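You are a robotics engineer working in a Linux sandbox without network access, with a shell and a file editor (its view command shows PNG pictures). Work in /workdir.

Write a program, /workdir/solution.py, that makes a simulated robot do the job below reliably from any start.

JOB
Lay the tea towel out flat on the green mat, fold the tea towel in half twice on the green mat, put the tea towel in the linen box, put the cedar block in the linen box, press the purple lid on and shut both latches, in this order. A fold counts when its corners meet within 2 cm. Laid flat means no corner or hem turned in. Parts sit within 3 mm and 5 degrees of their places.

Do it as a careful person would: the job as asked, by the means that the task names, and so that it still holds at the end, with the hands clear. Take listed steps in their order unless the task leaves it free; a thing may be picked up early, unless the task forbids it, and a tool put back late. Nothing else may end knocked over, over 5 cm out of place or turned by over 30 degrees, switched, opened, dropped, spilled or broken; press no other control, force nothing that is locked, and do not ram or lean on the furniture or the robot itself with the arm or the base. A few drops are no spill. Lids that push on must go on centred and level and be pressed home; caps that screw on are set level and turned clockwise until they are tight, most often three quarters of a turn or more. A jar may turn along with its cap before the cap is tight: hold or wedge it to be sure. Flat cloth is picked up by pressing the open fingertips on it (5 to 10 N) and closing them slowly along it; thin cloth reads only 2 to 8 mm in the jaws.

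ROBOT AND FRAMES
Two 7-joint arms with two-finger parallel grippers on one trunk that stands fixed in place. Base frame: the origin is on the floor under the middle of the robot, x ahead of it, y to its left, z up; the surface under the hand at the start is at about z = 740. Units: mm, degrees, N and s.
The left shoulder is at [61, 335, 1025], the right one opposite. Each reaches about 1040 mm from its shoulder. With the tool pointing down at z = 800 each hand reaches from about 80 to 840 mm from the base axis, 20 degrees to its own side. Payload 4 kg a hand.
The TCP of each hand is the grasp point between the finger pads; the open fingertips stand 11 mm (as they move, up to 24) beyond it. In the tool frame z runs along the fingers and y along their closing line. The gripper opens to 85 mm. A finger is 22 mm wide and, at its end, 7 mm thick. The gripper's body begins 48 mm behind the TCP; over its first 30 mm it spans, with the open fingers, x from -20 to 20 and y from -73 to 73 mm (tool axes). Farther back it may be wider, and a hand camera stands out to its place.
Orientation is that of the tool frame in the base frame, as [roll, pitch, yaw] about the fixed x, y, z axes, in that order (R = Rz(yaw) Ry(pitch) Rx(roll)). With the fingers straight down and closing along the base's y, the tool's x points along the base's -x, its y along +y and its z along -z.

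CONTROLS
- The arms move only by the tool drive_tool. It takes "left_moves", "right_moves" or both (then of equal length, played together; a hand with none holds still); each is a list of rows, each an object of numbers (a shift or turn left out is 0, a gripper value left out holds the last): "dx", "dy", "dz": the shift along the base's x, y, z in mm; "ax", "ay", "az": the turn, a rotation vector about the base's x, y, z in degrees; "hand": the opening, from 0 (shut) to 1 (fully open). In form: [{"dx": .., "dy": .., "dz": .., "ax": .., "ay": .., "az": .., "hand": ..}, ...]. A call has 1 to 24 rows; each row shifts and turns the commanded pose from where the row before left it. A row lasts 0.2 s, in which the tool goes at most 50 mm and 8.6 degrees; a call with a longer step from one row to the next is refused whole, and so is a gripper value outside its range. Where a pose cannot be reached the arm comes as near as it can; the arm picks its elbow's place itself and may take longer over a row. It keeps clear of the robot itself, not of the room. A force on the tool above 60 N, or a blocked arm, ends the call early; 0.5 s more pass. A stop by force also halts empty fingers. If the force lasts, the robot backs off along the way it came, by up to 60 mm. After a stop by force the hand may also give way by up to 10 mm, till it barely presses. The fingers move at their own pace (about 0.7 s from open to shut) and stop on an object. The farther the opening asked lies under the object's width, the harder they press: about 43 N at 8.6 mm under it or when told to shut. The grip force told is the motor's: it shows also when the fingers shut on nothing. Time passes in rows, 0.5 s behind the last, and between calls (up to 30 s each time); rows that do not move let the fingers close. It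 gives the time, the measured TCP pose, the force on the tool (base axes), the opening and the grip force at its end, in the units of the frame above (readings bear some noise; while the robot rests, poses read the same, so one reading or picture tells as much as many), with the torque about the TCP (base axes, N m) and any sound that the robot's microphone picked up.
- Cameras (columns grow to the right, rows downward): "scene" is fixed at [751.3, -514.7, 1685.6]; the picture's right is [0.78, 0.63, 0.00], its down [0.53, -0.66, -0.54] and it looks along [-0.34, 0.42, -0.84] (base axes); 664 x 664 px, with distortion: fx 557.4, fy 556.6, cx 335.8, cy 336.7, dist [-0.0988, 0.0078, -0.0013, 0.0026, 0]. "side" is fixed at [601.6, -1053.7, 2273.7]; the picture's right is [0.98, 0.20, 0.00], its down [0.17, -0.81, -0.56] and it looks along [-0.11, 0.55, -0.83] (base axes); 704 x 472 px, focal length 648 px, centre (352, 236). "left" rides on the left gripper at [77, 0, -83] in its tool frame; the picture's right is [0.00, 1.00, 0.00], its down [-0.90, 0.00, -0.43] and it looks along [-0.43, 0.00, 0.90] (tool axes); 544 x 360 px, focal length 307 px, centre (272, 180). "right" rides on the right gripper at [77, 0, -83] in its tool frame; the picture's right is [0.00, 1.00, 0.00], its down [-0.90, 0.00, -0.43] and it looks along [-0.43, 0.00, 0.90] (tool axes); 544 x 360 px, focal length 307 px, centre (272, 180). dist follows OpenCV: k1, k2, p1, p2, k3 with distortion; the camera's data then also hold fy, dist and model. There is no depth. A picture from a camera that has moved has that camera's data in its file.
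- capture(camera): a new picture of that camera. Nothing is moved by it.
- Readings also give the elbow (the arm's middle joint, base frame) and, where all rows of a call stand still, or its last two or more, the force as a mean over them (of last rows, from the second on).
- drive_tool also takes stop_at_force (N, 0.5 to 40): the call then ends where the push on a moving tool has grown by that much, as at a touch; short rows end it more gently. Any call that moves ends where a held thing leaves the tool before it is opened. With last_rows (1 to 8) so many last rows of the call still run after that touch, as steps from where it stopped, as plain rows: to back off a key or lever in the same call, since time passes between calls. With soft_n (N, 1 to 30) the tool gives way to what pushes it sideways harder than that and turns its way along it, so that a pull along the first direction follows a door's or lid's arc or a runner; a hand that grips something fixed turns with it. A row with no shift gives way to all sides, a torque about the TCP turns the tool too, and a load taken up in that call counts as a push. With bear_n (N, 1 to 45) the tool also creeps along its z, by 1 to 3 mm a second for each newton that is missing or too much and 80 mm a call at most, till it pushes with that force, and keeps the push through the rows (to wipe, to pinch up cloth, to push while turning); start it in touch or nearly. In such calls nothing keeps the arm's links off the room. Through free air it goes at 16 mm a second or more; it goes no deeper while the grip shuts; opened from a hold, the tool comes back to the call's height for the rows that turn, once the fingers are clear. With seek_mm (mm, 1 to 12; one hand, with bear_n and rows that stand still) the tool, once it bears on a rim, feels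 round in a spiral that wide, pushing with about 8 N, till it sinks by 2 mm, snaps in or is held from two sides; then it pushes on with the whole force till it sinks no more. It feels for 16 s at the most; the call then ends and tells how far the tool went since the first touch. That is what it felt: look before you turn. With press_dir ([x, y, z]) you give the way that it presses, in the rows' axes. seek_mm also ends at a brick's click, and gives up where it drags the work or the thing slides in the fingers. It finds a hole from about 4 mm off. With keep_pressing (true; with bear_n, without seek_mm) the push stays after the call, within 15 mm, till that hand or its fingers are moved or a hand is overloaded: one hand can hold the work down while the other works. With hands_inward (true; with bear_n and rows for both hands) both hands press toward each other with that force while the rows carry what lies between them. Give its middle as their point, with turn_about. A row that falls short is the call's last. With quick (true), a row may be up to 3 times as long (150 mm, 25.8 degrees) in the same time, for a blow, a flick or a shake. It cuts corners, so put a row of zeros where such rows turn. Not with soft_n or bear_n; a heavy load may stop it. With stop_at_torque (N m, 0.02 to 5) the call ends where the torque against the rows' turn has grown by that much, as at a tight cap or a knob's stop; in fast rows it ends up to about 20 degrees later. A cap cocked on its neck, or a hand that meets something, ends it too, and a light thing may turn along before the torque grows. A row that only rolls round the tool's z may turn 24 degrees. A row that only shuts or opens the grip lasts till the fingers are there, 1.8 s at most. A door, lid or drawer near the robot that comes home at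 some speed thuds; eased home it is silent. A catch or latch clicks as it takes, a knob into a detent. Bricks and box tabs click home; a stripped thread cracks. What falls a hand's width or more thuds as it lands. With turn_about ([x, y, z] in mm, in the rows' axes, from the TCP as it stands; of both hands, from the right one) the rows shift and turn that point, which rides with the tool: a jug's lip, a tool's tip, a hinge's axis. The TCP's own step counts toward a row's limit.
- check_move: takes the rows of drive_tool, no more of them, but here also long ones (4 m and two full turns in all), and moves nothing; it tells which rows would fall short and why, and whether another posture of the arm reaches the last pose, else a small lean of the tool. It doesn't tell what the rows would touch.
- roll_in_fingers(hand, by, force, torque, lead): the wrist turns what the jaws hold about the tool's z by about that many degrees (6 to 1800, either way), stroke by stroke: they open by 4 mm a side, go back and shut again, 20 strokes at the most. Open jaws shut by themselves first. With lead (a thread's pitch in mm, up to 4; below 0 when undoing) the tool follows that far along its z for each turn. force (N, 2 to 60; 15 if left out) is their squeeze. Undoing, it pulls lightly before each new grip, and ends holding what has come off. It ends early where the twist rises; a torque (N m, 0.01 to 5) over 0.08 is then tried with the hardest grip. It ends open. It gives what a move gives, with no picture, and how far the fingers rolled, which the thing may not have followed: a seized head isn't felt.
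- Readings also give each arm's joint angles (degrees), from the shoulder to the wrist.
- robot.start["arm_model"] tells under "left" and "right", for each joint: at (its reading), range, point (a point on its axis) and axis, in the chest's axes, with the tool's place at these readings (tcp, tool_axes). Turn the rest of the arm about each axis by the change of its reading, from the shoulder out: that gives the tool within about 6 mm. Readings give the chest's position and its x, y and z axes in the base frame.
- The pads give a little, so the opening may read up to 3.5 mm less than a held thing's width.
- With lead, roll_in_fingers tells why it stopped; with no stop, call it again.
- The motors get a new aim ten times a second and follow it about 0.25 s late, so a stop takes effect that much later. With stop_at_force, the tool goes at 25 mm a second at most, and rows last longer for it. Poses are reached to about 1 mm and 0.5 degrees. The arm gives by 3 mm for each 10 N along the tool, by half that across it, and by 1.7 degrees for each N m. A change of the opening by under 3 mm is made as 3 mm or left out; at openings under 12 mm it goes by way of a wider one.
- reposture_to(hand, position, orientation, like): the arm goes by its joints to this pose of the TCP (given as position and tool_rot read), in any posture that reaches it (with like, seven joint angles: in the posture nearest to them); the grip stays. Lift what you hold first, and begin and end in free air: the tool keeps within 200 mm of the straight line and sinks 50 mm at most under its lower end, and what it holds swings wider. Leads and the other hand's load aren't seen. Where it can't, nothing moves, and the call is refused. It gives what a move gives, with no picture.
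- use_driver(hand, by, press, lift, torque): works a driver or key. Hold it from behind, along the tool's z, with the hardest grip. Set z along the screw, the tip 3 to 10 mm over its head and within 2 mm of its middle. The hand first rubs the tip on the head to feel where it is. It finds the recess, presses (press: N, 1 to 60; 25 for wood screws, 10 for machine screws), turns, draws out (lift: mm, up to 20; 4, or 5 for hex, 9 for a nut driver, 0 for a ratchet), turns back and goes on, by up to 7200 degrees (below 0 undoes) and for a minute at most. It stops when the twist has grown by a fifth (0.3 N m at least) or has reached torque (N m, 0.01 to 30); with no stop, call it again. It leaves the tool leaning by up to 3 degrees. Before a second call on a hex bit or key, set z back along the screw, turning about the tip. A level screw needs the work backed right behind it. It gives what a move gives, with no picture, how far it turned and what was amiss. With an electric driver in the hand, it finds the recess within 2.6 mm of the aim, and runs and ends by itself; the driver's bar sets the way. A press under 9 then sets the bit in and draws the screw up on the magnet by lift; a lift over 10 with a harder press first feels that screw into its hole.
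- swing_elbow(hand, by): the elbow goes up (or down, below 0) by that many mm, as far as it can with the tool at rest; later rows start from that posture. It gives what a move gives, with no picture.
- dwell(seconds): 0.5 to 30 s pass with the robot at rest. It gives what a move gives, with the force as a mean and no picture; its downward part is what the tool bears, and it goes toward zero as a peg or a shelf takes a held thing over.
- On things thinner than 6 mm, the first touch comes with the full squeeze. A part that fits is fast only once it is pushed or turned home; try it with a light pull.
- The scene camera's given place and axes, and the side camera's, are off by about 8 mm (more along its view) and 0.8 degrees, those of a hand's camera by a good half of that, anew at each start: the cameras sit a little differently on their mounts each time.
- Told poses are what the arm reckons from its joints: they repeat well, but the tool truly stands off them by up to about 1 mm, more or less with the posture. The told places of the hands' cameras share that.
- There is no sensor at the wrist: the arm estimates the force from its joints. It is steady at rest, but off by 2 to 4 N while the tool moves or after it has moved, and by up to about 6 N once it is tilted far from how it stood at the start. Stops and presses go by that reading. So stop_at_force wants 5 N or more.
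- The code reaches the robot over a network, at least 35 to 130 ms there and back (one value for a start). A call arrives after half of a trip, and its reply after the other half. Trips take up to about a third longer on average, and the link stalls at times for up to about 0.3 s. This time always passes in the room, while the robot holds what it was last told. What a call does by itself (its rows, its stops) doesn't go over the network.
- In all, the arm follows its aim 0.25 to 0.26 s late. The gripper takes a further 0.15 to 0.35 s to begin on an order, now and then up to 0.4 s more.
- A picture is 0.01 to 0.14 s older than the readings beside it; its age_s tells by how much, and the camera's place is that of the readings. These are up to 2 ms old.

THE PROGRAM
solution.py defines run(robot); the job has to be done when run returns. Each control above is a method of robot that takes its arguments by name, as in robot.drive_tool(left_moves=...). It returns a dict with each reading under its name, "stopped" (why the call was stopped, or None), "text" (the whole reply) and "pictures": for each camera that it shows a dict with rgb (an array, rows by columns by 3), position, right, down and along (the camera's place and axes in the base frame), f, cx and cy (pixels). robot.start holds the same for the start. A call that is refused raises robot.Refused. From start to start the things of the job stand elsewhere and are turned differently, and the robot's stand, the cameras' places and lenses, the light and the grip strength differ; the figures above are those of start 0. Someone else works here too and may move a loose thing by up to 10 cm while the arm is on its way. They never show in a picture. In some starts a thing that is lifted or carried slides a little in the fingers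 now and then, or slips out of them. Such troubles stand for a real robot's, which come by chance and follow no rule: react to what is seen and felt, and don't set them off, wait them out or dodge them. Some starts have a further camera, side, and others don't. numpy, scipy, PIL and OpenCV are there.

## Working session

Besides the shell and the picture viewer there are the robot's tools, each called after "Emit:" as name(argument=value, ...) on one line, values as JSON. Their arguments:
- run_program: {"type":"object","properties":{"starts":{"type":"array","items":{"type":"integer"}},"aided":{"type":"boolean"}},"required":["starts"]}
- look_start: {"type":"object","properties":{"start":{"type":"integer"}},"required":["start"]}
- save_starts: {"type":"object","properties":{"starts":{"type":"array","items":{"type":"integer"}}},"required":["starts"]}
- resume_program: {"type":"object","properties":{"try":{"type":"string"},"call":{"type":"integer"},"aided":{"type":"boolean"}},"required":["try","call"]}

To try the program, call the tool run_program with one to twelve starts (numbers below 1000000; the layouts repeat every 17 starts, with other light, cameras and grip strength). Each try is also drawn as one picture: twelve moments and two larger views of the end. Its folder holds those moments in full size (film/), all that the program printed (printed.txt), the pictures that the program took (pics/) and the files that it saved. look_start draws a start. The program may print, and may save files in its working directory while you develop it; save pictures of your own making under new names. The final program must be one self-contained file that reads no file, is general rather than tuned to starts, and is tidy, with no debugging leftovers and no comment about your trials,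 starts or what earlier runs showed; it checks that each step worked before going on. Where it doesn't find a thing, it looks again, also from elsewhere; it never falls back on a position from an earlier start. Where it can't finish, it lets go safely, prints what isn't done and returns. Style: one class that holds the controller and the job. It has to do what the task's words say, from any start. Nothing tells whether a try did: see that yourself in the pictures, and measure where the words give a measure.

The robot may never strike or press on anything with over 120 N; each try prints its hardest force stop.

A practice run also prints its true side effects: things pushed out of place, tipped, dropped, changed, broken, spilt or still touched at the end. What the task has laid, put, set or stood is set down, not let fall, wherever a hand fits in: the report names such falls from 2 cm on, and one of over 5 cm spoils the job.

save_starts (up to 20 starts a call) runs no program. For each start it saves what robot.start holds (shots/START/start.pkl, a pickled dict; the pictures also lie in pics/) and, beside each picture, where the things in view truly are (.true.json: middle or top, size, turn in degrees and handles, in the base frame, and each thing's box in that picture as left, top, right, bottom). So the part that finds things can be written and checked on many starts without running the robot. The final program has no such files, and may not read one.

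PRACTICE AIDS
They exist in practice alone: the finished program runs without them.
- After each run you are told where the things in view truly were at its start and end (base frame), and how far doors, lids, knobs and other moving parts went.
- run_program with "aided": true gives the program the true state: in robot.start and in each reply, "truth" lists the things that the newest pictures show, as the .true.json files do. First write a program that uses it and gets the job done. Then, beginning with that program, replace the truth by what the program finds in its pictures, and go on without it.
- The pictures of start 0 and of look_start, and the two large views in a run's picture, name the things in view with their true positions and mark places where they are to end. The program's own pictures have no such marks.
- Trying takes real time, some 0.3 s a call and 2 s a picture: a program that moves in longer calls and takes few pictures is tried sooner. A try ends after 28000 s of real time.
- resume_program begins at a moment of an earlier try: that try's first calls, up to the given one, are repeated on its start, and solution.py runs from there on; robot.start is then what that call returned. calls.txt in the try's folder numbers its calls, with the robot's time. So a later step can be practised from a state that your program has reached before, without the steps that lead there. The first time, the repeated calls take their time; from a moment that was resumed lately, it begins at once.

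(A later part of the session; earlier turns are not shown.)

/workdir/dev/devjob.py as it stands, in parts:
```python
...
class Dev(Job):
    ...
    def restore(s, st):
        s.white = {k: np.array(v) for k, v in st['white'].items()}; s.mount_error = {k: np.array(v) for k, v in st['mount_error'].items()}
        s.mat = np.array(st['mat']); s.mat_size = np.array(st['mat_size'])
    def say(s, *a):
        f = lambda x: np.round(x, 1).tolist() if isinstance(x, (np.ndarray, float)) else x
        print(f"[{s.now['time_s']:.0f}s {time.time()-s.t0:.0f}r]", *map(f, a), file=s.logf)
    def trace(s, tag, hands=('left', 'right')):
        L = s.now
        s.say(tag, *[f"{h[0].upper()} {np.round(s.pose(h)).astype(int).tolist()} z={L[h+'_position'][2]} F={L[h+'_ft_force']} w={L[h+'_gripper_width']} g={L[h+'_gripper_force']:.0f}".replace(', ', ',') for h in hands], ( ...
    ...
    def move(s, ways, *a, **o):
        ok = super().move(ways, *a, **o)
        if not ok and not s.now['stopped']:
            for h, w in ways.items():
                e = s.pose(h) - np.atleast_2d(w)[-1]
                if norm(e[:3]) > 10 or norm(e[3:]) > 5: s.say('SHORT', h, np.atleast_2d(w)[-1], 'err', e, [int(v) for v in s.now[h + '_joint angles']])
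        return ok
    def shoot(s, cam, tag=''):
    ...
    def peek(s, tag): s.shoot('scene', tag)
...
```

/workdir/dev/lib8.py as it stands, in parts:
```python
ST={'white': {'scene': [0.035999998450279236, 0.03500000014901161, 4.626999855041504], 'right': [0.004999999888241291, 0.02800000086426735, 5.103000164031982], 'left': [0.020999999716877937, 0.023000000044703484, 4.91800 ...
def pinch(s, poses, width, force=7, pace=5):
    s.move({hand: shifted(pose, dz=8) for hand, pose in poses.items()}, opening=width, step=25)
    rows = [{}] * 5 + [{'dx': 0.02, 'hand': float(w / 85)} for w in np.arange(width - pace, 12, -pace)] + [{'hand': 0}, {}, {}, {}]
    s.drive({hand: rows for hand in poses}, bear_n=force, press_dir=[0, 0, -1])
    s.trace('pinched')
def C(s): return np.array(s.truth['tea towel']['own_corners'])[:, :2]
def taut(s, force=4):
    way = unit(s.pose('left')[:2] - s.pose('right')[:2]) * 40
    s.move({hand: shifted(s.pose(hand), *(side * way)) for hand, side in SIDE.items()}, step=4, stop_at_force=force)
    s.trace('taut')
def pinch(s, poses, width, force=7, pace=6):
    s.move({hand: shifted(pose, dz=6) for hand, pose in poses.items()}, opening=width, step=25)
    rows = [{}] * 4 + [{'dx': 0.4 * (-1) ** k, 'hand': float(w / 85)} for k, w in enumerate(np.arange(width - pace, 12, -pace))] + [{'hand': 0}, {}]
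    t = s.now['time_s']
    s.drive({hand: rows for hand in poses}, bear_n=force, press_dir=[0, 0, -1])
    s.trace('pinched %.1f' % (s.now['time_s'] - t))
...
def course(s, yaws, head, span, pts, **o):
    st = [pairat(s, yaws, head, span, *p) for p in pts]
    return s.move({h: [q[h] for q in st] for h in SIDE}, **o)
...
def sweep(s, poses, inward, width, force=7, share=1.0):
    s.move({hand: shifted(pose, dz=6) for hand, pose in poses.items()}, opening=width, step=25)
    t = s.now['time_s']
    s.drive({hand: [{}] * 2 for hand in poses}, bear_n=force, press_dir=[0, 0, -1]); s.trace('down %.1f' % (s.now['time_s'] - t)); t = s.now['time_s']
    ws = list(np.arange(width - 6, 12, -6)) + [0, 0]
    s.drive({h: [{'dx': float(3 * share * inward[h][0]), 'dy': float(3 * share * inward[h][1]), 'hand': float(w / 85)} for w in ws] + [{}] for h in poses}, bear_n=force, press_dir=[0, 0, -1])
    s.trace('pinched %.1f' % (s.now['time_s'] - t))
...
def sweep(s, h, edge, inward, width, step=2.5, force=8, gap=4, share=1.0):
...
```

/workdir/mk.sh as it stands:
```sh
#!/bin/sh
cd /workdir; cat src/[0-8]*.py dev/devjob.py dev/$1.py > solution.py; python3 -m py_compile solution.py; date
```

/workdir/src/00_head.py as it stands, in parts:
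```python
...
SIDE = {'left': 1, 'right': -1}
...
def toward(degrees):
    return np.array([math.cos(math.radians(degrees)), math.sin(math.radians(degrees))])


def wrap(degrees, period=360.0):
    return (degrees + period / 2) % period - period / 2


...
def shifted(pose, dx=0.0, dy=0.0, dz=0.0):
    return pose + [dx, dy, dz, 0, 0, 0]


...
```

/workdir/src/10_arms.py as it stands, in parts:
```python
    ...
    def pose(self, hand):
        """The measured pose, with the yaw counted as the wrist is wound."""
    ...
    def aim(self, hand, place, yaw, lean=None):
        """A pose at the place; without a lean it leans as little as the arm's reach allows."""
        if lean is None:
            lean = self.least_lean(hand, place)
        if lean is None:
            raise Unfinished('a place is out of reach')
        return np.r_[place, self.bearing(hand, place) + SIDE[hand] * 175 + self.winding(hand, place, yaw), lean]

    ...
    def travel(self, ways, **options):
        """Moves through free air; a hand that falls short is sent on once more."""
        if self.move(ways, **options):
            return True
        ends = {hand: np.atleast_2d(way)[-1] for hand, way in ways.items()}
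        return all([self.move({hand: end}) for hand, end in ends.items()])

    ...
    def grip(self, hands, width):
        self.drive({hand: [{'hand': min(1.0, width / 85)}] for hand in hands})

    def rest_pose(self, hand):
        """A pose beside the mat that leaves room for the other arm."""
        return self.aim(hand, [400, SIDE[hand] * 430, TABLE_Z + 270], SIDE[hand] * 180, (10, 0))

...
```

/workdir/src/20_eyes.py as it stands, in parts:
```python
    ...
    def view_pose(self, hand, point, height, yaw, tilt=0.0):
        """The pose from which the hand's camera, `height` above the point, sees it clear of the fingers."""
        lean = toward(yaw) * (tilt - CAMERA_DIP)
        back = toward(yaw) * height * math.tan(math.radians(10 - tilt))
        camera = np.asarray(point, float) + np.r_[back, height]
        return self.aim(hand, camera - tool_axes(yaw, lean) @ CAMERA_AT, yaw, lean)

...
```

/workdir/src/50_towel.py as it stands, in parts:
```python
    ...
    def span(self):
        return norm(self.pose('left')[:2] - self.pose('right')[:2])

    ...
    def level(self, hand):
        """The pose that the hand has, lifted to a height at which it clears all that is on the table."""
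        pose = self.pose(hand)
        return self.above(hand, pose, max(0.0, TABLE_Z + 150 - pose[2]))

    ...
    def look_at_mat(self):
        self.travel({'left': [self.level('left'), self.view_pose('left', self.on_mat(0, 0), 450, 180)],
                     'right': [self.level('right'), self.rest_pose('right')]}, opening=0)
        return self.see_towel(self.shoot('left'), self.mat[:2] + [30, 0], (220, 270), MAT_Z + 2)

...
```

View /workdir/v/a.png

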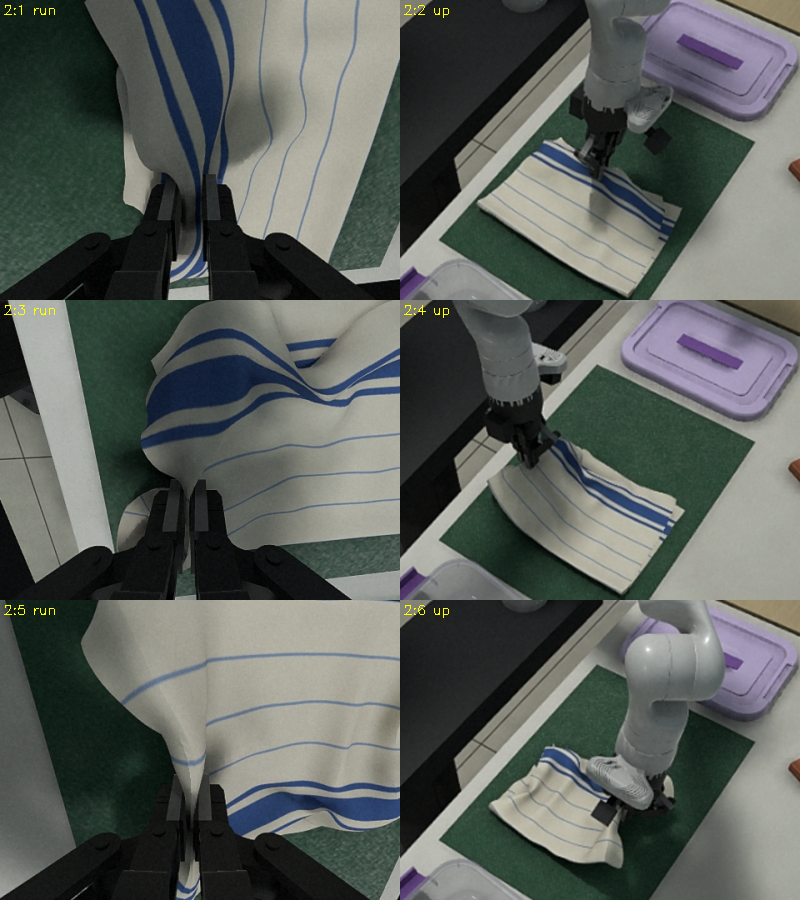

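```bash
cd /workdir
cat dev/lib8.py > dev/e18.py; cat >> dev/e18.py <<'E'
def run(robot):
    s = Dev(robot); s.restore(ST)
    try:
        x = 437
        R = s.aim('right', [x, -128 + 13, 768], -270, (0, 0))
        sweep(s, 'left', np.array([x, 70.]), np.array([0, -1.]), 44)
        s.travel({'right': [s.level('right'), shifted(R, dz=100)]}, opening=44)
        pinch(s, {'right': R}, 44); s.shoot('left'); s.shoot('right')
        yaws = {h: s.pose(h)[3] for h in SIDE}; y = (s.pose('left')[1] + s.pose('right')[1]) / 2 - 30 + 30
        course(s, yaws, 90, s.span(), [(-10, y - 20, 60), (-20, y, 140), (-80, y, 160)], step=30)
        taut(s); span = s.span() - 4; s.peek('drape')
        course(s, yaws, 90, span, [(-40, y, 125), (15, y, 72), (60, y, 30), (80, y, 10)], step=25)
        s.grip(SIDE, 24)
        s.move({h: [shifted(s.pose(h), 6, 0, 10), shifted(s.pose(h), 15, 0, 60)] for h in SIDE}, step=15)
        s.look_at_mat()
        c = C(s); m = np.array(s.truth['tea towel']['corners'])[:, :2]
        edge = m[np.argsort(m[:, 1])[:2]].mean(0); s.say(edge)
        s.travel({'left': s.rest_pose('left')})
        sweep(s, 'right', edge, np.array([0, 1.]), 46, step=3.5, gap=6); s.shoot('right')
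        p = s.pose('right'); p[4:] = 0; yaw = p[3] + (90 if p[3] < -120 else -90)
        s.say(p, yaw)
        s.move({'right': [shifted(p, 0, 20, 100), shifted(p, 0, 60, 290)]}, step=30); s.peek('up')
        d = -1 if abs(wrap(yaw - p[3] + 90)) < 10 else 1   # way of the lay along x: away from the body side
        B = np.array([474, -332.]); u = toward(-6) * d
        way = [np.r_[B + u * a, 744 + 24 + z, yaw - 6, u * l] for a, z, l in ((-140, 285, 0), (-135, 240, 0), (-80, 190, 0), (0, 115, 10), (60, 45, 22), (80, 8, 25))]
        s.move({'right': way[:2]}, step=30); s.peek('over')
        s.move({'right': way[2:]}, step=20); s.peek('in'); s.trace('in')
        s.grip(['right'], 26)
        s.move({'right': shifted(s.pose('right'), *(-u * 30), 110)}, step=20)
        s.travel({'right': s.view_pose('right', np.r_[B, 744], 330, -180)}, opening=0); s.shoot('right')
    except Exception:
        import traceback; s.say(traceback.format_exc())
E
./mk.sh e18
```

```text
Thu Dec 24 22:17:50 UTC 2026
```

Emit:
resume_program(try="013_start2", call=117, aided=true)

```text
start 2: the program ran to its end; ended at 341 s after 32 calls; force stops 0; side effects: none; picture: runs/018_start2/film.png
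truly, at the start (base frame, mm): tea towel middle [727.0, -22.0, 760.0], its own corners [[772.0, 93.0, 742.0], [671.0, -14.0, 742.0], [683.0, -144.0, 741.0], [844.0, 28.0, 741.0]], 24% lying open; green mat top [440.0, 30.0, 743.0], turned -90.0 degrees; linen box top [475.0, -318.0, 744.0], turned -180.0 degrees; cedar block middle [697.0, 237.0, 749.0], turned -26.0 degrees; linen box lid middle [440.0, 388.0, 749.0], turned -180.0 degrees; linen box middle [475.0, -318.0, 775.0], turned -180.0 degrees; linen box right latch middle [312.0, -318.0, 784.0], turned to 118.0 degrees (shut 0.0, open 120.0); linen box left latch middle [639.0, -318.0, 784.0], turned to 118.0 degrees (shut 0.0, open 120.0); tennis ball middle [699.0, -259.0, 778.0], turned 104.0 degrees
truly, at the end (base frame, mm): tea towel middle [522.0, -330.0, 761.0], its own corners [[482.0, -391.0, 759.0], [555.0, -423.0, 744.0], [510.0, -411.0, 771.0], [369.0, -298.0, 744.0]], 25% lying open; green mat top [440.0, 30.0, 743.0], turned -90.0 degrees; linen box top [479.0, -332.0, 744.0], turned 175.0 degrees; cedar block middle [697.0, 237.0, 749.0], turned -26.0 degrees; linen box lid middle [440.0, 388.0, 749.0], turned -180.0 degrees; linen box right latch middle [316.0, -317.0, 784.0], turned to 118.3 degrees (shut 0.0, open 120.0); linen box middle [479.0, -332.0, 775.0], turned 175.0 degrees; linen box left latch middle [642.0, -347.0, 784.0], turned to 118.4 degrees (shut 0.0, open 120.0); tennis ball middle [699.0, -259.0, 778.0], turned 104.0 degrees; ball dish middle [699.0, -259.0, 755.0], turned -76.0 degrees; pawn middle [445.0, 777.0, 760.0], turned -83.0 degrees; die middle [502.0, 777.0, 751.0], turned -85.0 degrees
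truly, parts that move: linen box right latch turns from 0 (shut) to 120 (open) degrees: 118 at the start, 118 to 118.3 on the way, 118.3 at the end; linen box left latch turns from 0 (shut) to 120 (open) degrees: 118 at the start, 118 to 118.4 on the way, 118.4 at the end
```

```bash
cd /workdir; cut -c1-170 runs/018_start2/log.txt; python3 dev/sh.py 018 all 400 3; tail -1 runs/018_start2/calls.txt
```

```text
[286s 12r] down 2.0 L [437,52,766,180,0,-3] z=766.4 F=[-2.4,0.9,7.8] w=44.8 g=1 R [399,-431,1010,-180,10,0] z=1009.5 F=[-0.1,-1.4,-0.3] w=0.0 g=24 
[288s 21r] swept 2.0 L [438,33,769,180,0,-7] z=768.7 F=[-0.7,3.4,7.7] w=6.4 g=6 
[295s 48r] down 2.0 L [438,33,769,180,0,-7] z=768.7 F=[-0.5,3.2,7.5] w=6.4 g=6 R [437,-115,767,-270,0,1] z=767.1 F=[-1.8,-2.3,6.2] w=44.4 g=1 
[298s 68r] pinched 3.3 L [438,33,769,180,0,-7] z=768.7 F=[-0.5,3.1,7.5] w=6.4 g=6 R [439,-114,770,-270,0,0] z=769.9 F=[-0.5,0.9,8.0] w=2.4 g=15 
[298s 70r] cap 1 left run [[304,59,746],[310,54,744],[559,64,744],[557,67,745]] 0.4 790.0
[298s 71r] cap 2 right run [[304,59,746],[310,54,744],[559,64,744],[557,67,745]] 0.4 790.0
[302s 88r] taut L [359,62,926,180,0,-1] z=925.5 F=[-1.3,-3.4,1.2] w=2.4 g=34 R [359,-84,925,-270,0,0] z=924.8 F=[0.3,3.8,-1.2] w=2.4 g=16 in row 3 (right hand): the force
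[302s 90r] cap 3 scene drape [[323,98,809],[316,-5,744],[456,4,744],[372,81,820]] 0.2 920.0
[313s 120r] cap 4 left look_at_mat [[386,83,751],[325,-31,744],[457,3,744],[498,95,748]] 0.3 781.0
[313s 120r] [426.0, -61.0]
[322s 138r] down 2.0 L [399,430,1010,180,10,0] z=1010.1 F=[-0.5,0.6,0.0] w=0.0 g=24 R [426,-44,774,-180,0,4] z=774.1 F=[-2.7,-1.3,7.8] w=46.8 g=1 
[324s 149r] swept 2.2 R [427,-24,776,-180,0,10] z=776.4 F=[0.0,-0.5,2.4] w=4.8 g=16 
[324s 150r] cap 5 right run [[380,74,750],[326,-42,744],[456,5,744],[498,95,747]] 0.3 784.0
[324s 150r] [426.7, -24.2, 776.4, -179.9, 0.0, 0.0] -89.9
[327s 167r] cap 6 scene up [[364,71,959],[351,48,982],[404,53,963],[489,87,810]] 0.2 1070.0
[331s 192r] cap 7 scene over [[298,-377,902],[317,-394,924],[323,-363,901],[290,-257,759]] 0.1 1014.0
[335s 215r] cap 8 scene in [[480,-396,759],[548,-423,744],[502,-402,766],[365,-297,744]] 0.2 793.0
[335s 215r] in L [399,430,1010,180,10,0] z=1010.1 F=[-1.1,-0.2,0.8] w=0.0 g=24 R [554,-340,778,-96,25,-3] z=777.5 F=[-2.2,-0.8,2.7] w=4.3 g=34 
[341s 236r] cap 9 right run [[482,-391,759],[555,-423,744],[510,-411,771],[369,-298,744]] 0.2 794.0
149 341.3 s capture
```

View /workdir/v/a.png

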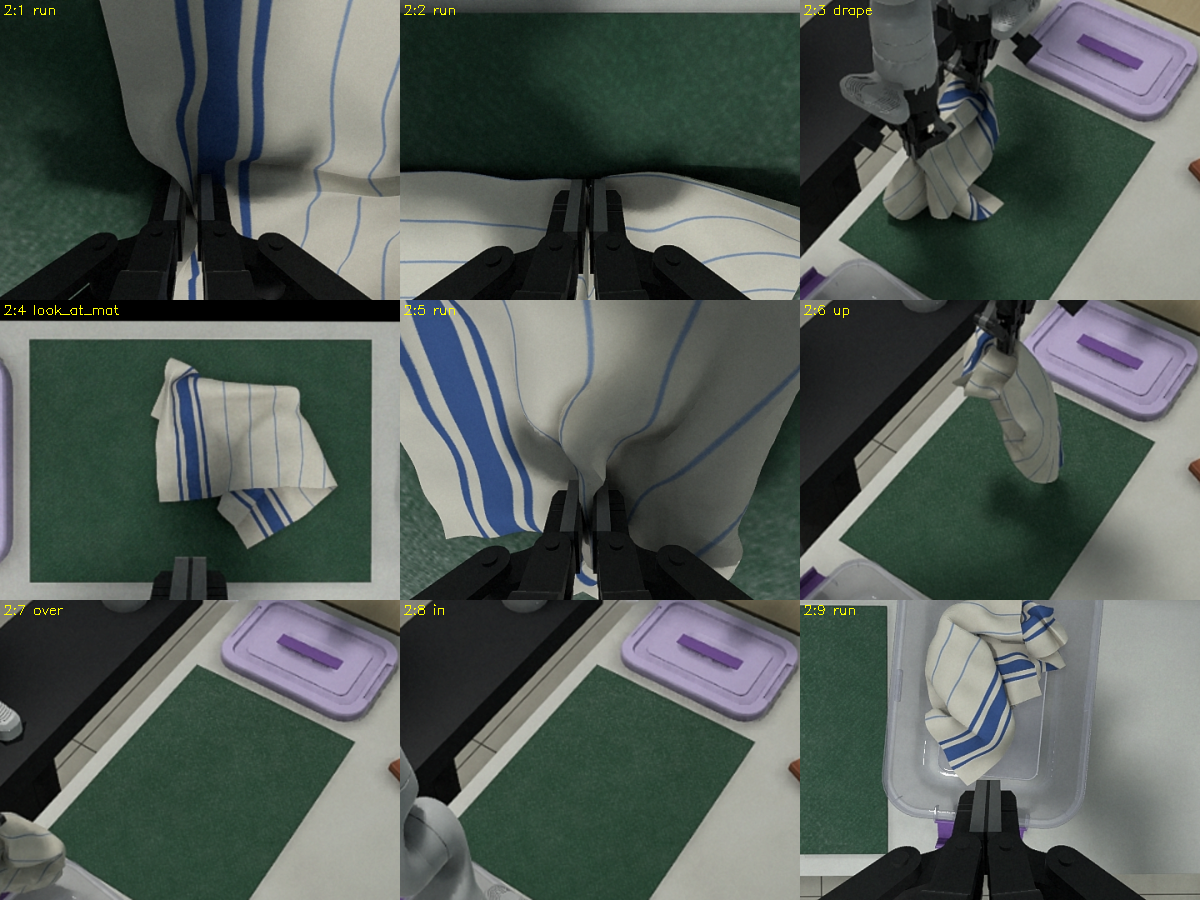

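```bash
cd /workdir && ls && cat mk.sh && wc -l src/*.py dev/*.py && cat src/00_head.py src/10_arms.py
```

```text
__pycache__
dev
mk.sh
pics
runs
shots
show_starts.py
solution.py
src
start0
v
vis.py
#!/bin/sh
cd /workdir; cat src/[0-8]*.py dev/devjob.py dev/$1.py > solution.py; python3 -m py_compile solution.py; date
    79 src/00_head.py
   111 src/10_arms.py
   130 src/20_eyes.py
    78 src/30_mat.py
    44 src/40_towelsee.py
   181 src/50_towel.py
   128 dev/base.py
     3 dev/caps.py
    28 dev/col.py
    45 dev/devjob.py
    27 dev/e1.py
    41 dev/e10.py
    47 dev/e11.py
    42 dev/e12.py
    74 dev/e13.py
    70 dev/e14.py
    73 dev/e15.py
    84 dev/e16.py
    87 dev/e17.py
   108 dev/e18.py
    22 dev/e2.py
    45 dev/e3.py
    17 dev/e4.py
    35 dev/e5.py
    51 dev/e7.py
    46 dev/e8.py
    25 dev/e9.py
    76 dev/lib8.py
    33 dev/off.py
    25 dev/sh.py
    13 dev/t1.py
    15 dev/tv.py
  1883 total
"""Spreads and folds a tea towel, packs it into the linen box with a cedar block and latches the lid.

A pose is an array [x, y, z, yaw, lean_x, lean_y]. With yaw 0 the fingers close along the base's y
and the hand camera looks ahead; the lean (degrees) tips the fingers from straight down toward x and y.
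Pictures are judged by their tone: warmth (log R/B), greenness and log brightness, all against the table.
"""
import math

import cv2
import numpy as np
from scipy import ndimage
from scipy.optimize import least_squares
from scipy.spatial.transform import Rotation

SIDE = {'left': 1, 'right': -1}
TABLE_Z = 740.0
MAT_Z = TABLE_Z + 3
MAT_SIZE = (320.0, 450.0)
CAMERA_AT = np.array([77.0, 0.0, -83.0])
CAMERA_DIP = 25.5
UPPER_ARM, FOREARM, WRIST_TO_TCP = 420.8, 314.4, 309.5
PINCH_WIDTH, PINCH_DEPTH, PINCH_HEIGHT = 36.0, 28.0, 22.0
LONGEST_SPAN = 440.0


class Unfinished(Exception):
    """A step of the job could not be done."""


def unit(v):
    v = np.asarray(v, float)
    return v / (np.linalg.norm(v) + 1e-12)


def norm(v):
    return float(np.linalg.norm(v))


def heading(v):
    return math.degrees(math.atan2(v[1], v[0]))


def toward(degrees):
    return np.array([math.cos(math.radians(degrees)), math.sin(math.radians(degrees))])


def wrap(degrees, period=360.0):
    return (degrees + period / 2) % period - period / 2


def turn2(degrees):
    return np.column_stack([toward(degrees), toward(degrees + 90)])


def tool_axes(yaw, lean):
    tip = Rotation.from_rotvec([lean[1], -lean[0], 0], degrees=True)
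    return (tip * Rotation.from_euler('z', yaw, degrees=True)).as_matrix() @ np.diag([-1.0, 1.0, -1.0])


def shifted(pose, dx=0.0, dy=0.0, dz=0.0):
    return pose + [dx, dy, dz, 0, 0, 0]


class Job:
    """The controller of both arms, the eyes, and the steps of the job."""

    def __init__(self, robot):
        self.robot = robot
        self.now = robot.start
        self.shoulder = {hand: np.add(robot.start['arm_model'][hand]['point'][1], robot.start['chest position'])
                         for hand in SIDE}
        self.white = {}
        self.mount_error = {}
        self.mat = None
        self.mat_size = np.array(MAT_SIZE)

    def say(self, *words):
        print(*words)

    # ---------------------------------------------------------------- arms

    def pose(self, hand):
        """The measured pose, with the yaw counted as the wrist is wound."""
        place = np.array(self.now[hand + '_position'], float)
        axes = Rotation.from_euler('xyz', self.now[hand + '_tool_rot'], degrees=True).as_matrix()
        lean = unit(axes[:2, 2]) * math.degrees(math.acos(min(1.0, -axes[2, 2])))
        yaw = -heading(tool_axes(0, lean).T @ axes[:, 0])
        wound = self.bearing(hand, place) + SIDE[hand] * (180 - self.now[hand + '_joint angles'][6])
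        return np.r_[place, wound + wrap(yaw - wound), lean]

    def opening(self, hand):
        return self.now[hand + '_gripper_width']

    def force(self, hand):
        return np.array(self.now[hand + '_ft_force'], float)

    def bearing(self, hand, place):
        return heading(np.asarray(place)[:2] - self.shoulder[hand][:2])

    def winding(self, hand, place, yaw):
        """How far the wrist stands from the middle of its range at this yaw."""
        return wrap(yaw - self.bearing(hand, place) - SIDE[hand] * 175)

    def reaches(self, hand, place, lean):
        fingers = tool_axes(0, lean)[:, 2]
        span = np.asarray(place) - WRIST_TO_TCP * fingers - self.shoulder[hand]
        length = norm(span)
        if not 258 < length < 718:
            return False
        rise = math.atan2(span[2], norm(span[:2])) - math.acos(
            (length ** 2 + FOREARM ** 2 - UPPER_ARM ** 2) / (2 * length * FOREARM))
        forearm = np.r_[unit(span[:2]) * math.cos(rise), math.sin(rise)]
        return forearm @ fingers > math.cos(math.radians(110))

    def least_lean(self, hand, place, way=None, most=60):
        """The smallest lean along `way` with which the hand reaches the place, or None."""
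        way = toward(self.bearing(hand, place)) if way is None else way
        for degrees in sorted(range(-most, most + 1, 2), key=abs):
            if self.reaches(hand, place, way * degrees):
                return way * degrees
        return None

    def aim(self, hand, place, yaw, lean=None):
        """A pose at the place; without a lean it leans as little as the arm's reach allows."""
        if lean is None:
            lean = self.least_lean(hand, place)
        if lean is None:
            raise Unfinished('a place is out of reach')
        return np.r_[place, self.bearing(hand, place) + SIDE[hand] * 175 + self.winding(hand, place, yaw), lean]

    def drive(self, rows, **options):
        """Plays rows, given by hand; tells whether they ran to their end."""
        for first in range(0, len(next(iter(rows.values()))), 24):
            moves = {hand + '_moves': part[first:first + 24] for hand, part in rows.items()}
            self.now = self.robot.drive_tool(**moves, **options)
            if self.now['stopped']:
                return False
        return True

    def move(self, ways, opening=None, step=45.0, settle=0, **options):
        """Moves hands together through their poses; tells whether they all arrived."""
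        ways = {hand: np.atleast_2d(np.array(way, float)) for hand, way in ways.items()}
        paths = {hand: [self.pose(hand)] for hand in ways}
        for leg in range(max(map(len, ways.values()))):
            change = {hand: way[min(leg, len(way) - 1)] - paths[hand][-1] for hand, way in ways.items()}
            count = max(math.ceil(max(norm(c[:3]) / step, norm(c[3:]) / 8, 0.01)) for c in change.values())
            for hand, path in paths.items():
                path += [path[-1] + change[hand] * (k + 1) / count for k in range(count)]
        rows = {}
        for hand, path in paths.items():
            rows[hand] = [self.row(a, b) for a, b in zip(path, path[1:])] + [{} for _ in range(settle)]
            width = opening.get(hand) if isinstance(opening, dict) else opening
            if width is not None:
                rows[hand][0]['hand'] = min(1.0, width / 85)
        if not self.drive(rows, **options):
            return False
        errors = [self.pose(hand) - way[-1] for hand, way in ways.items()]
        return all(norm(e[:3]) < 10 and norm(e[3:]) < 5 for e in errors)

    @staticmethod
    def row(a, b):
        turn = Rotation.from_matrix(tool_axes(b[3], b[4:]) @ tool_axes(a[3], a[4:]).T).as_rotvec(degrees=True)
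        return dict(zip(('dx', 'dy', 'dz', 'ax', 'ay', 'az'), map(float, (*(b - a)[:3], *turn))))

    def travel(self, ways, **options):
        """Moves through free air; a hand that falls short is sent on once more."""
        if self.move(ways, **options):
            return True
        ends = {hand: np.atleast_2d(way)[-1] for hand, way in ways.items()}
        return all([self.move({hand: end}) for hand, end in ends.items()])

    def lift(self, hands, height, **options):
        return self.move({hand: shifted(self.pose(hand), dz=height) for hand in hands}, **options)

    def grip(self, hands, width):
        self.drive({hand: [{'hand': min(1.0, width / 85)}] for hand in hands})

    def rest_pose(self, hand):
        """A pose beside the mat that leaves room for the other arm."""
        return self.aim(hand, [400, SIDE[hand] * 430, TABLE_Z + 270], SIDE[hand] * 180, (10, 0))

    def unwind(self, hand):
        """Brings the arm into its working posture: elbow up, wrist in the middle of its range."""
        place = self.rest_pose(hand)[:3]
        try:
            self.now = self.robot.reposture_to(hand=hand, position=place.tolist(), orientation=[180, 0, 0],
                                               like=[-15, 10, 0, 100, 0, 70, 10])
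        except self.robot.Refused:
            self.travel({hand: self.rest_pose(hand)})
```

```bash
cd /workdir && cat src/20_eyes.py src/30_mat.py src/40_towelsee.py
```

```text
    # ---------------------------------------------------------------- eyes

    def view_pose(self, hand, point, height, yaw, tilt=0.0):
        """The pose from which the hand's camera, `height` above the point, sees it clear of the fingers."""
        lean = toward(yaw) * (tilt - CAMERA_DIP)
        back = toward(yaw) * height * math.tan(math.radians(10 - tilt))
        camera = np.asarray(point, float) + np.r_[back, height]
        return self.aim(hand, camera - tool_axes(yaw, lean) @ CAMERA_AT, yaw, lean)

    def shoot(self, camera):
        return self.develop(camera, self.robot.capture(camera=camera)['pictures'][camera])

    def develop(self, camera, picture):
        """Adds the tone to a picture, and the mask of the pixels that the fingers leave free."""
        log = np.log(cv2.GaussianBlur(picture['rgb'].astype(np.float32), (0, 0), 0.7) + 4)
        tone = np.dstack([log[..., 0] - log[..., 2], log[..., 1] - (log[..., 0] + log[..., 2]) / 2, log.mean(2)])
        picture = dict(picture, camera=camera, tone=tone, free=np.ones(tone.shape[:2], np.uint8))
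        if camera in SIDE:
            pose, half = self.pose(camera), self.opening(camera) / 2
            axes = tool_axes(pose[3], pose[4:])
            for side in (-1, 1):
                for block in ([(15, -4, 13, 27), (15, -4, 16, -20)], [(22, -2, 24, -12), (22, -half, 72 - half, -50)]):
                    corners = [[x, side * (half + y), z] for reach, *ys, z in block for x in (-reach, reach) for y in ys]
                    outline = self.project(picture, pose[:3] + np.array(corners) @ axes.T)
                    cv2.fillConvexPoly(picture['free'], cv2.convexHull(outline.astype(np.int32)), 0)
        if camera not in self.white:
            pale = tone[(np.abs(tone[..., 0]) < 0.25) & (np.abs(tone[..., 1]) < 0.1) & (tone[..., 2] > 4)]
            self.white[camera] = np.median(pale, 0) if len(pale) > 500 else np.array([0, 0, 4.7])
        return picture

    def camera_frame(self, picture):
        """The camera's place and axes, set right by the measured error of its mount."""
        axes = np.column_stack([picture['right'], picture['down'], picture['along']])
        error = self.mount_error.get(picture['camera'], np.zeros(6))
        return picture['position'] + axes @ error[:3], axes @ Rotation.from_rotvec(error[3:], degrees=True).as_matrix()

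    @staticmethod
    def lens(picture):
        matrix = np.array([[picture['f'], 0, picture['cx'] - 0.5],
                           [0, picture.get('fy', picture['f']), picture['cy'] - 0.5], [0, 0, 1]])
        return matrix, np.array(picture.get('dist', np.zeros(5)), float)

    def project(self, picture, points):
        place, axes = self.camera_frame(picture)
        seen = (np.reshape(points, (-1, 3)) - place) @ axes
        x, y = np.clip(seen[:, :2] / np.maximum(seen[:, 2:], 1e-3), -1.5, 1.5).T
        matrix, (k1, k2, p1, p2, k3) = self.lens(picture)
        r2 = x * x + y * y
        gain = 1 + r2 * (k1 + r2 * (k2 + r2 * k3))
        bent = np.column_stack([x * gain + 2 * p1 * x * y + p2 * (r2 + 2 * x * x),
                                y * gain + p1 * (r2 + 2 * y * y) + 2 * p2 * x * y])
        return bent * np.diag(matrix)[:2] + matrix[:2, 2]

    def on_plane(self, picture, pixels, z):
        """Where the rays of the pixels meet the level plane at z."""
        place, axes = self.camera_frame(picture)
        flat = cv2.undistortPoints(np.reshape(pixels, (-1, 1, 2)).astype(float), *self.lens(picture))[:, 0]
        rays = np.column_stack([flat, np.ones(len(flat))]) @ axes.T
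        return (place + rays * ((z - place[2]) / rays[:, 2:]))[:, :2]

    def sample(self, picture, xy, z):
        """The tone at points (an array of rows by columns by 2) of a level plane, and which of them are in view."""
        pixels = self.project(picture, np.dstack([xy, np.full(xy.shape[:2], z)]))
        pixels = pixels.reshape(xy.shape).astype(np.float32)
        tone = cv2.remap(picture['tone'], pixels, None, cv2.INTER_LINEAR, borderMode=cv2.BORDER_REPLICATE)
        seen = cv2.remap(picture['free'], pixels, None, cv2.INTER_NEAREST) > 0
        return tone - self.white[picture['camera']], seen

    @staticmethod
    def grid(middle, half, pitch=1.0):
        """Points of the plane round the middle; the first index runs along x, the second along y."""
        xs, ys = (m + np.arange(-h, h + pitch / 2, pitch) for m, h in zip(middle, half))
        return np.dstack(np.meshgrid(xs, ys, indexing='ij'))

    @staticmethod
    def shows(kind, tone):
        """Which points have the colour of that kind of thing."""
        warm, green, bright = np.moveaxis(tone, -1, 0)
        if kind == 'mat':
            return (green > 0.14) & (warm < 0) & (warm > -0.45)
        if kind == 'stripe':
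            return (warm < -0.4) & (np.abs(green) < 0.15) & (bright > -1.9)
        if kind == 'linen':
            return (warm > 0.04) & (warm < 0.25) & (np.abs(green) < 0.08) & (bright > -1.2)
        if kind == 'lid':
            return (green < -0.085) & (warm < -0.05) & (bright > -1.9)
        if kind == 'purple':
            return (green < -0.3) & (warm < -0.1)
        if kind == 'cedar':
            return (warm > 0.4) & (green < 0.05) & (green > -0.2) & (bright > -1.9)
        return (warm > 0.5) & (green > 0.3)

    @staticmethod
    def blobs(mask, clean=3):
        """The connected parts of a mask, largest first."""
        mask = cv2.morphologyEx(mask.astype(np.uint8), cv2.MORPH_OPEN, np.ones((clean, clean), np.uint8))
        count, labels, stats, _ = cv2.connectedComponentsWithStats(mask)
        return [labels == k for k in sorted(range(1, count), key=lambda k: -stats[k, cv2.CC_STAT_AREA])[:12]]

    @staticmethod
    def rectangle(points):
        """Middle, heading of the long side, and (long, short) size of the tightest rectangle round the points."""
        middle, size, angle = cv2.minAreaRect(points.astype(np.float32))
        return np.array(middle), wrap(angle + 90 * (size[1] > size[0]), 180), np.sort(size)[::-1]

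    def edge_pixels(self, picture, points, normals, z, channel, levels, reach):
        """Pixels on an edge near the points: going along the normals, a channel of the tone passes from
        about levels[0] to about levels[1]. Returns them with the indices of their points."""
        steps = np.arange(-reach - 5, reach + 5.1, 0.5)
        tone, seen = self.sample(picture, points[:, None] + normals[:, None] * steps[:, None], z)
        share = (tone[..., channel] - levels[0]) / (levels[1] - levels[0])
        found, kept = [], []
        for k in np.flatnonzero(seen.all(1)):
            jump = np.convolve(share[k], np.r_[np.ones(8), 0, -np.ones(8)] / 8, 'same')
            at = 10 + int(np.argmax(jump[10:-10]))
            inner, outer = tone[k, at - 10:at - 5], tone[k, at + 6:at + 11]
            if abs(share[k, at - 10:at - 5].mean()) > 0.35 or abs(share[k, at + 6:at + 11].mean() - 1) > 0.35:
                continue
            low, high = self.linear(inner).mean(0), self.linear(outer).mean(0)
            mix = (self.linear(tone[k, at - 6:at + 7]) - low) @ (high - low) / norm(high - low) ** 2
            found.append(points[k] + normals[k] * (steps[at] + 0.5 * (6.5 - np.clip(mix, 0, 1).sum())))
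            kept.append(k)
        found = np.reshape(found, (-1, 2))
        return self.project(picture, np.column_stack([found, np.full(len(found), z)])), np.array(kept, int)

    @staticmethod
    def linear(tone):
        """Red, green and blue of a tone."""
        return np.exp(tone @ np.array([[0.5, 0, -0.5], [-1 / 3, 2 / 3, -1 / 3], [1, 1, 1]]))

    # ---------------------------------------------------------------- the mat, and the cameras' mounts

    def on_mat(self, x, y, z=0.0):
        """The place that lies at x, y from the mat's middle, along its sides, and z over it."""
        return np.r_[self.mat[:2] + turn2(self.mat[2]) @ [x, y], MAT_Z + z]

    def mat_coordinates(self, xy):
        return (np.asarray(xy)[..., :2] - self.mat[:2]) @ turn2(self.mat[2])

    def spot_mat(self, pictures):
        xy = self.grid((500, 0), (400, 600), 4)
        green = np.zeros(xy.shape[:2], bool)
        for picture in pictures:
            tone, seen = self.sample(picture, xy, MAT_Z)
            green |= self.shows('mat', tone) & seen
        for blob in self.blobs(green)[:1]:
            middle, angle, size = self.rectangle(xy[blob])
            if np.all(np.abs(size[::-1] - MAT_SIZE) < 60):
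                return np.r_[middle, wrap(angle - 90, 180)]
        return None

    def find_mat(self):
        pictures = [self.develop(camera, picture) for camera, picture in self.robot.start['pictures'].items()]
        self.mat = self.spot_mat(pictures)
        for hand in SIDE:
            if self.now[hand + '_joint angles'][6] < 0:
                self.unwind(hand)
        for x in (420, 320, 540):
            if self.mat is None:
                self.travel({hand: self.view_pose(hand, [x, side * 220, MAT_Z], 440, 180) for hand, side in SIDE.items()})
                self.mat = self.spot_mat([self.shoot(hand) for hand in SIDE])
        if self.mat is None:
            raise Unfinished('the green mat was not found')

    def calibrate(self):
        """Looks at the mat's edges from several sides and fits its place and the errors of both camera mounts."""
        pictures = []
        for x, y, height, yaw, tilt in ((50, 210, 330, 30, 25), (0, 190, 300, 95, 0), (0, 240, 420, 180, 0),
                                        (0, 170, 260, 250, 25)):
            self.travel({hand: self.view_pose(hand, self.on_mat(x, side * y), height, side * yaw, tilt)
                         for hand, side in SIDE.items()}, opening=0)
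            pictures += [self.shoot(hand) for hand in SIDE]
        for reach in (30, 8, 4):
            self.fit_mat(pictures, reach)
        for hand in SIDE:
            ring = self.mat_edge(12)[0][None]
            samples = [self.sample(picture, ring, TABLE_Z) for picture in pictures if picture['camera'] == hand]
            self.white[hand] = self.white[hand] + np.median(np.vstack([tone[seen] for tone, seen in samples]), 0)

    def mat_edge(self, outside=0.0):
        """Points round the mat, their outward normals, and the same normals in the mat's axes."""
        points, normals = [], []
        for normal in np.array([[1, 0], [-1, 0], [0, 1], [0, -1]]):
            across = np.abs(normal[::-1])
            for place in np.arange(12 - across @ self.mat_size / 2, across @ self.mat_size / 2 - 12, 10):
                points.append(normal * (self.mat_size / 2 + outside) + across * place)
                normals.append(normal)
        turn = turn2(self.mat[2]).T
        return self.mat[:2] + np.array(points) @ turn, np.array(normals) @ turn, np.array(normals)

    def fit_mat(self, pictures, reach):
        points, normals, sides = self.mat_edge()
        edges = [(picture, *self.edge_pixels(picture, points, normals, MAT_Z, 1, (0.27, 0), reach))
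                 for picture in pictures]
        edges = [edge for edge in edges if len(edge[2])]
        if sum(len(kept) for _, _, kept in edges) < 100:
            raise Unfinished("the mat's edges do not show")

        def misses(guess):
            self.mat, self.mat_size = guess[:3], guess[3:5]
            self.mount_error = dict(zip(SIDE, guess[5:].reshape(2, 6)))
            off = [((self.mat_coordinates(self.on_plane(picture, pixels, MAT_Z)) - sides[kept] * self.mat_size / 2)
                    * sides[kept]).sum(1) for picture, pixels, kept in edges]
            return np.concatenate(off + [self.mat_size - MAT_SIZE, guess[5:] * np.tile(np.repeat([0.3, 3], 3), 2)])

        first = np.r_[self.mat, self.mat_size, *(self.mount_error.get(hand, np.zeros(6)) for hand in SIDE)]
        self.misfit = misses(least_squares(misses, first, loss='soft_l1', x_scale='jac').x)

    # ---------------------------------------------------------------- seeing the towel

    def see_towel(self, picture, middle, half, z):
        """The towel's outline in a picture, as a dict of its maps, its area and its tips; None if it isn't there."""
        xy = self.grid(middle, half)
        tone, seen = self.sample(picture, xy, z)
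        over_mat = np.all(np.abs(self.mat_coordinates(xy)) < self.mat_size / 2 - 4, axis=-1)
        stripe = self.shows('stripe', tone) & seen
        smooth = cv2.GaussianBlur(tone, (0, 0), 1.2)
        cloth = np.where(over_mat, (tone[..., 1] < 0.12) & (tone[..., 1] > -0.15), self.shows('linen', smooth) | stripe) & seen
        cloth = cv2.morphologyEx(cloth.astype(np.uint8), cv2.MORPH_CLOSE, cv2.getStructuringElement(cv2.MORPH_ELLIPSE, (9, 9)))
        parts = [part for part in self.blobs(cloth) if part.sum() > 6000 and (part & stripe).sum() > 200]
        if not parts:
            return None
        cloth = ndimage.binary_fill_holes(parts[0])
        outline = max(cv2.findContours(cloth.astype(np.uint8), cv2.RETR_EXTERNAL, cv2.CHAIN_APPROX_NONE)[0], key=len)[:, 0, ::-1]
        seen[[0, -1]] = seen[:, [0, -1]] = False
        stripe = cv2.morphologyEx((stripe & cloth).astype(np.uint8), cv2.MORPH_OPEN, np.ones((2, 2), np.uint8))
        towel = dict(xy=xy, cloth=cloth, area=float(cloth.sum()), middle=xy[cloth].mean(0), outline=xy[tuple(outline.T)],
                     to_stripe=ndimage.distance_transform_edt(stripe == 0)[tuple(outline.T)],
                     hidden=ndimage.distance_transform_edt(seen)[tuple(outline.T)] < 4)
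        towel['tips'] = self.tips(towel)
        return towel

    def tips(self, towel):
        """The sharp points of the outline, best first. Each has its place, the way into the cloth, its angle,
        and a score that is high where it looks like a corner: white, at a hem's width from the stripes."""
        line = ndimage.gaussian_filter1d(towel['outline'], 1.5, axis=0, mode='wrap')
        run = np.r_[0, np.cumsum(np.linalg.norm(np.diff(line, axis=0, append=line[:1]), axis=1))]

        def along(distance):
            return np.column_stack([np.interp(run[:-1] + distance, run[:-1], line[:, k], period=run[-1]) for k in (0, 1)])

        ahead, behind = along(24) - line, along(-24) - line
        turning = np.sign(np.sum(line[:, 0] * np.roll(line[:, 1], -1) - line[:, 1] * np.roll(line[:, 0], -1)))
        angle = np.degrees(turning * (np.arctan2(*behind.T[::-1]) - np.arctan2(*ahead.T[::-1]))) % 360
        sharpest = (angle == ndimage.minimum_filter1d(angle, 31, mode='wrap')) & (angle < 135) & ~towel['hidden']
        found = []
        for k in np.flatnonzero(sharpest):
            hem = towel['to_stripe'][k]
            score = np.interp(angle[k], (100, 140), (1, 0)) * np.interp(hem, (5, 20, 33, 50), (0.1, 1, 1, 0.1))
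            found.append(dict(place=line[k], inward=unit(unit(ahead[k]) + unit(behind[k])), angle=angle[k], hem=hem, score=score))
        return sorted(found, key=lambda tip: -tip['score'])
```

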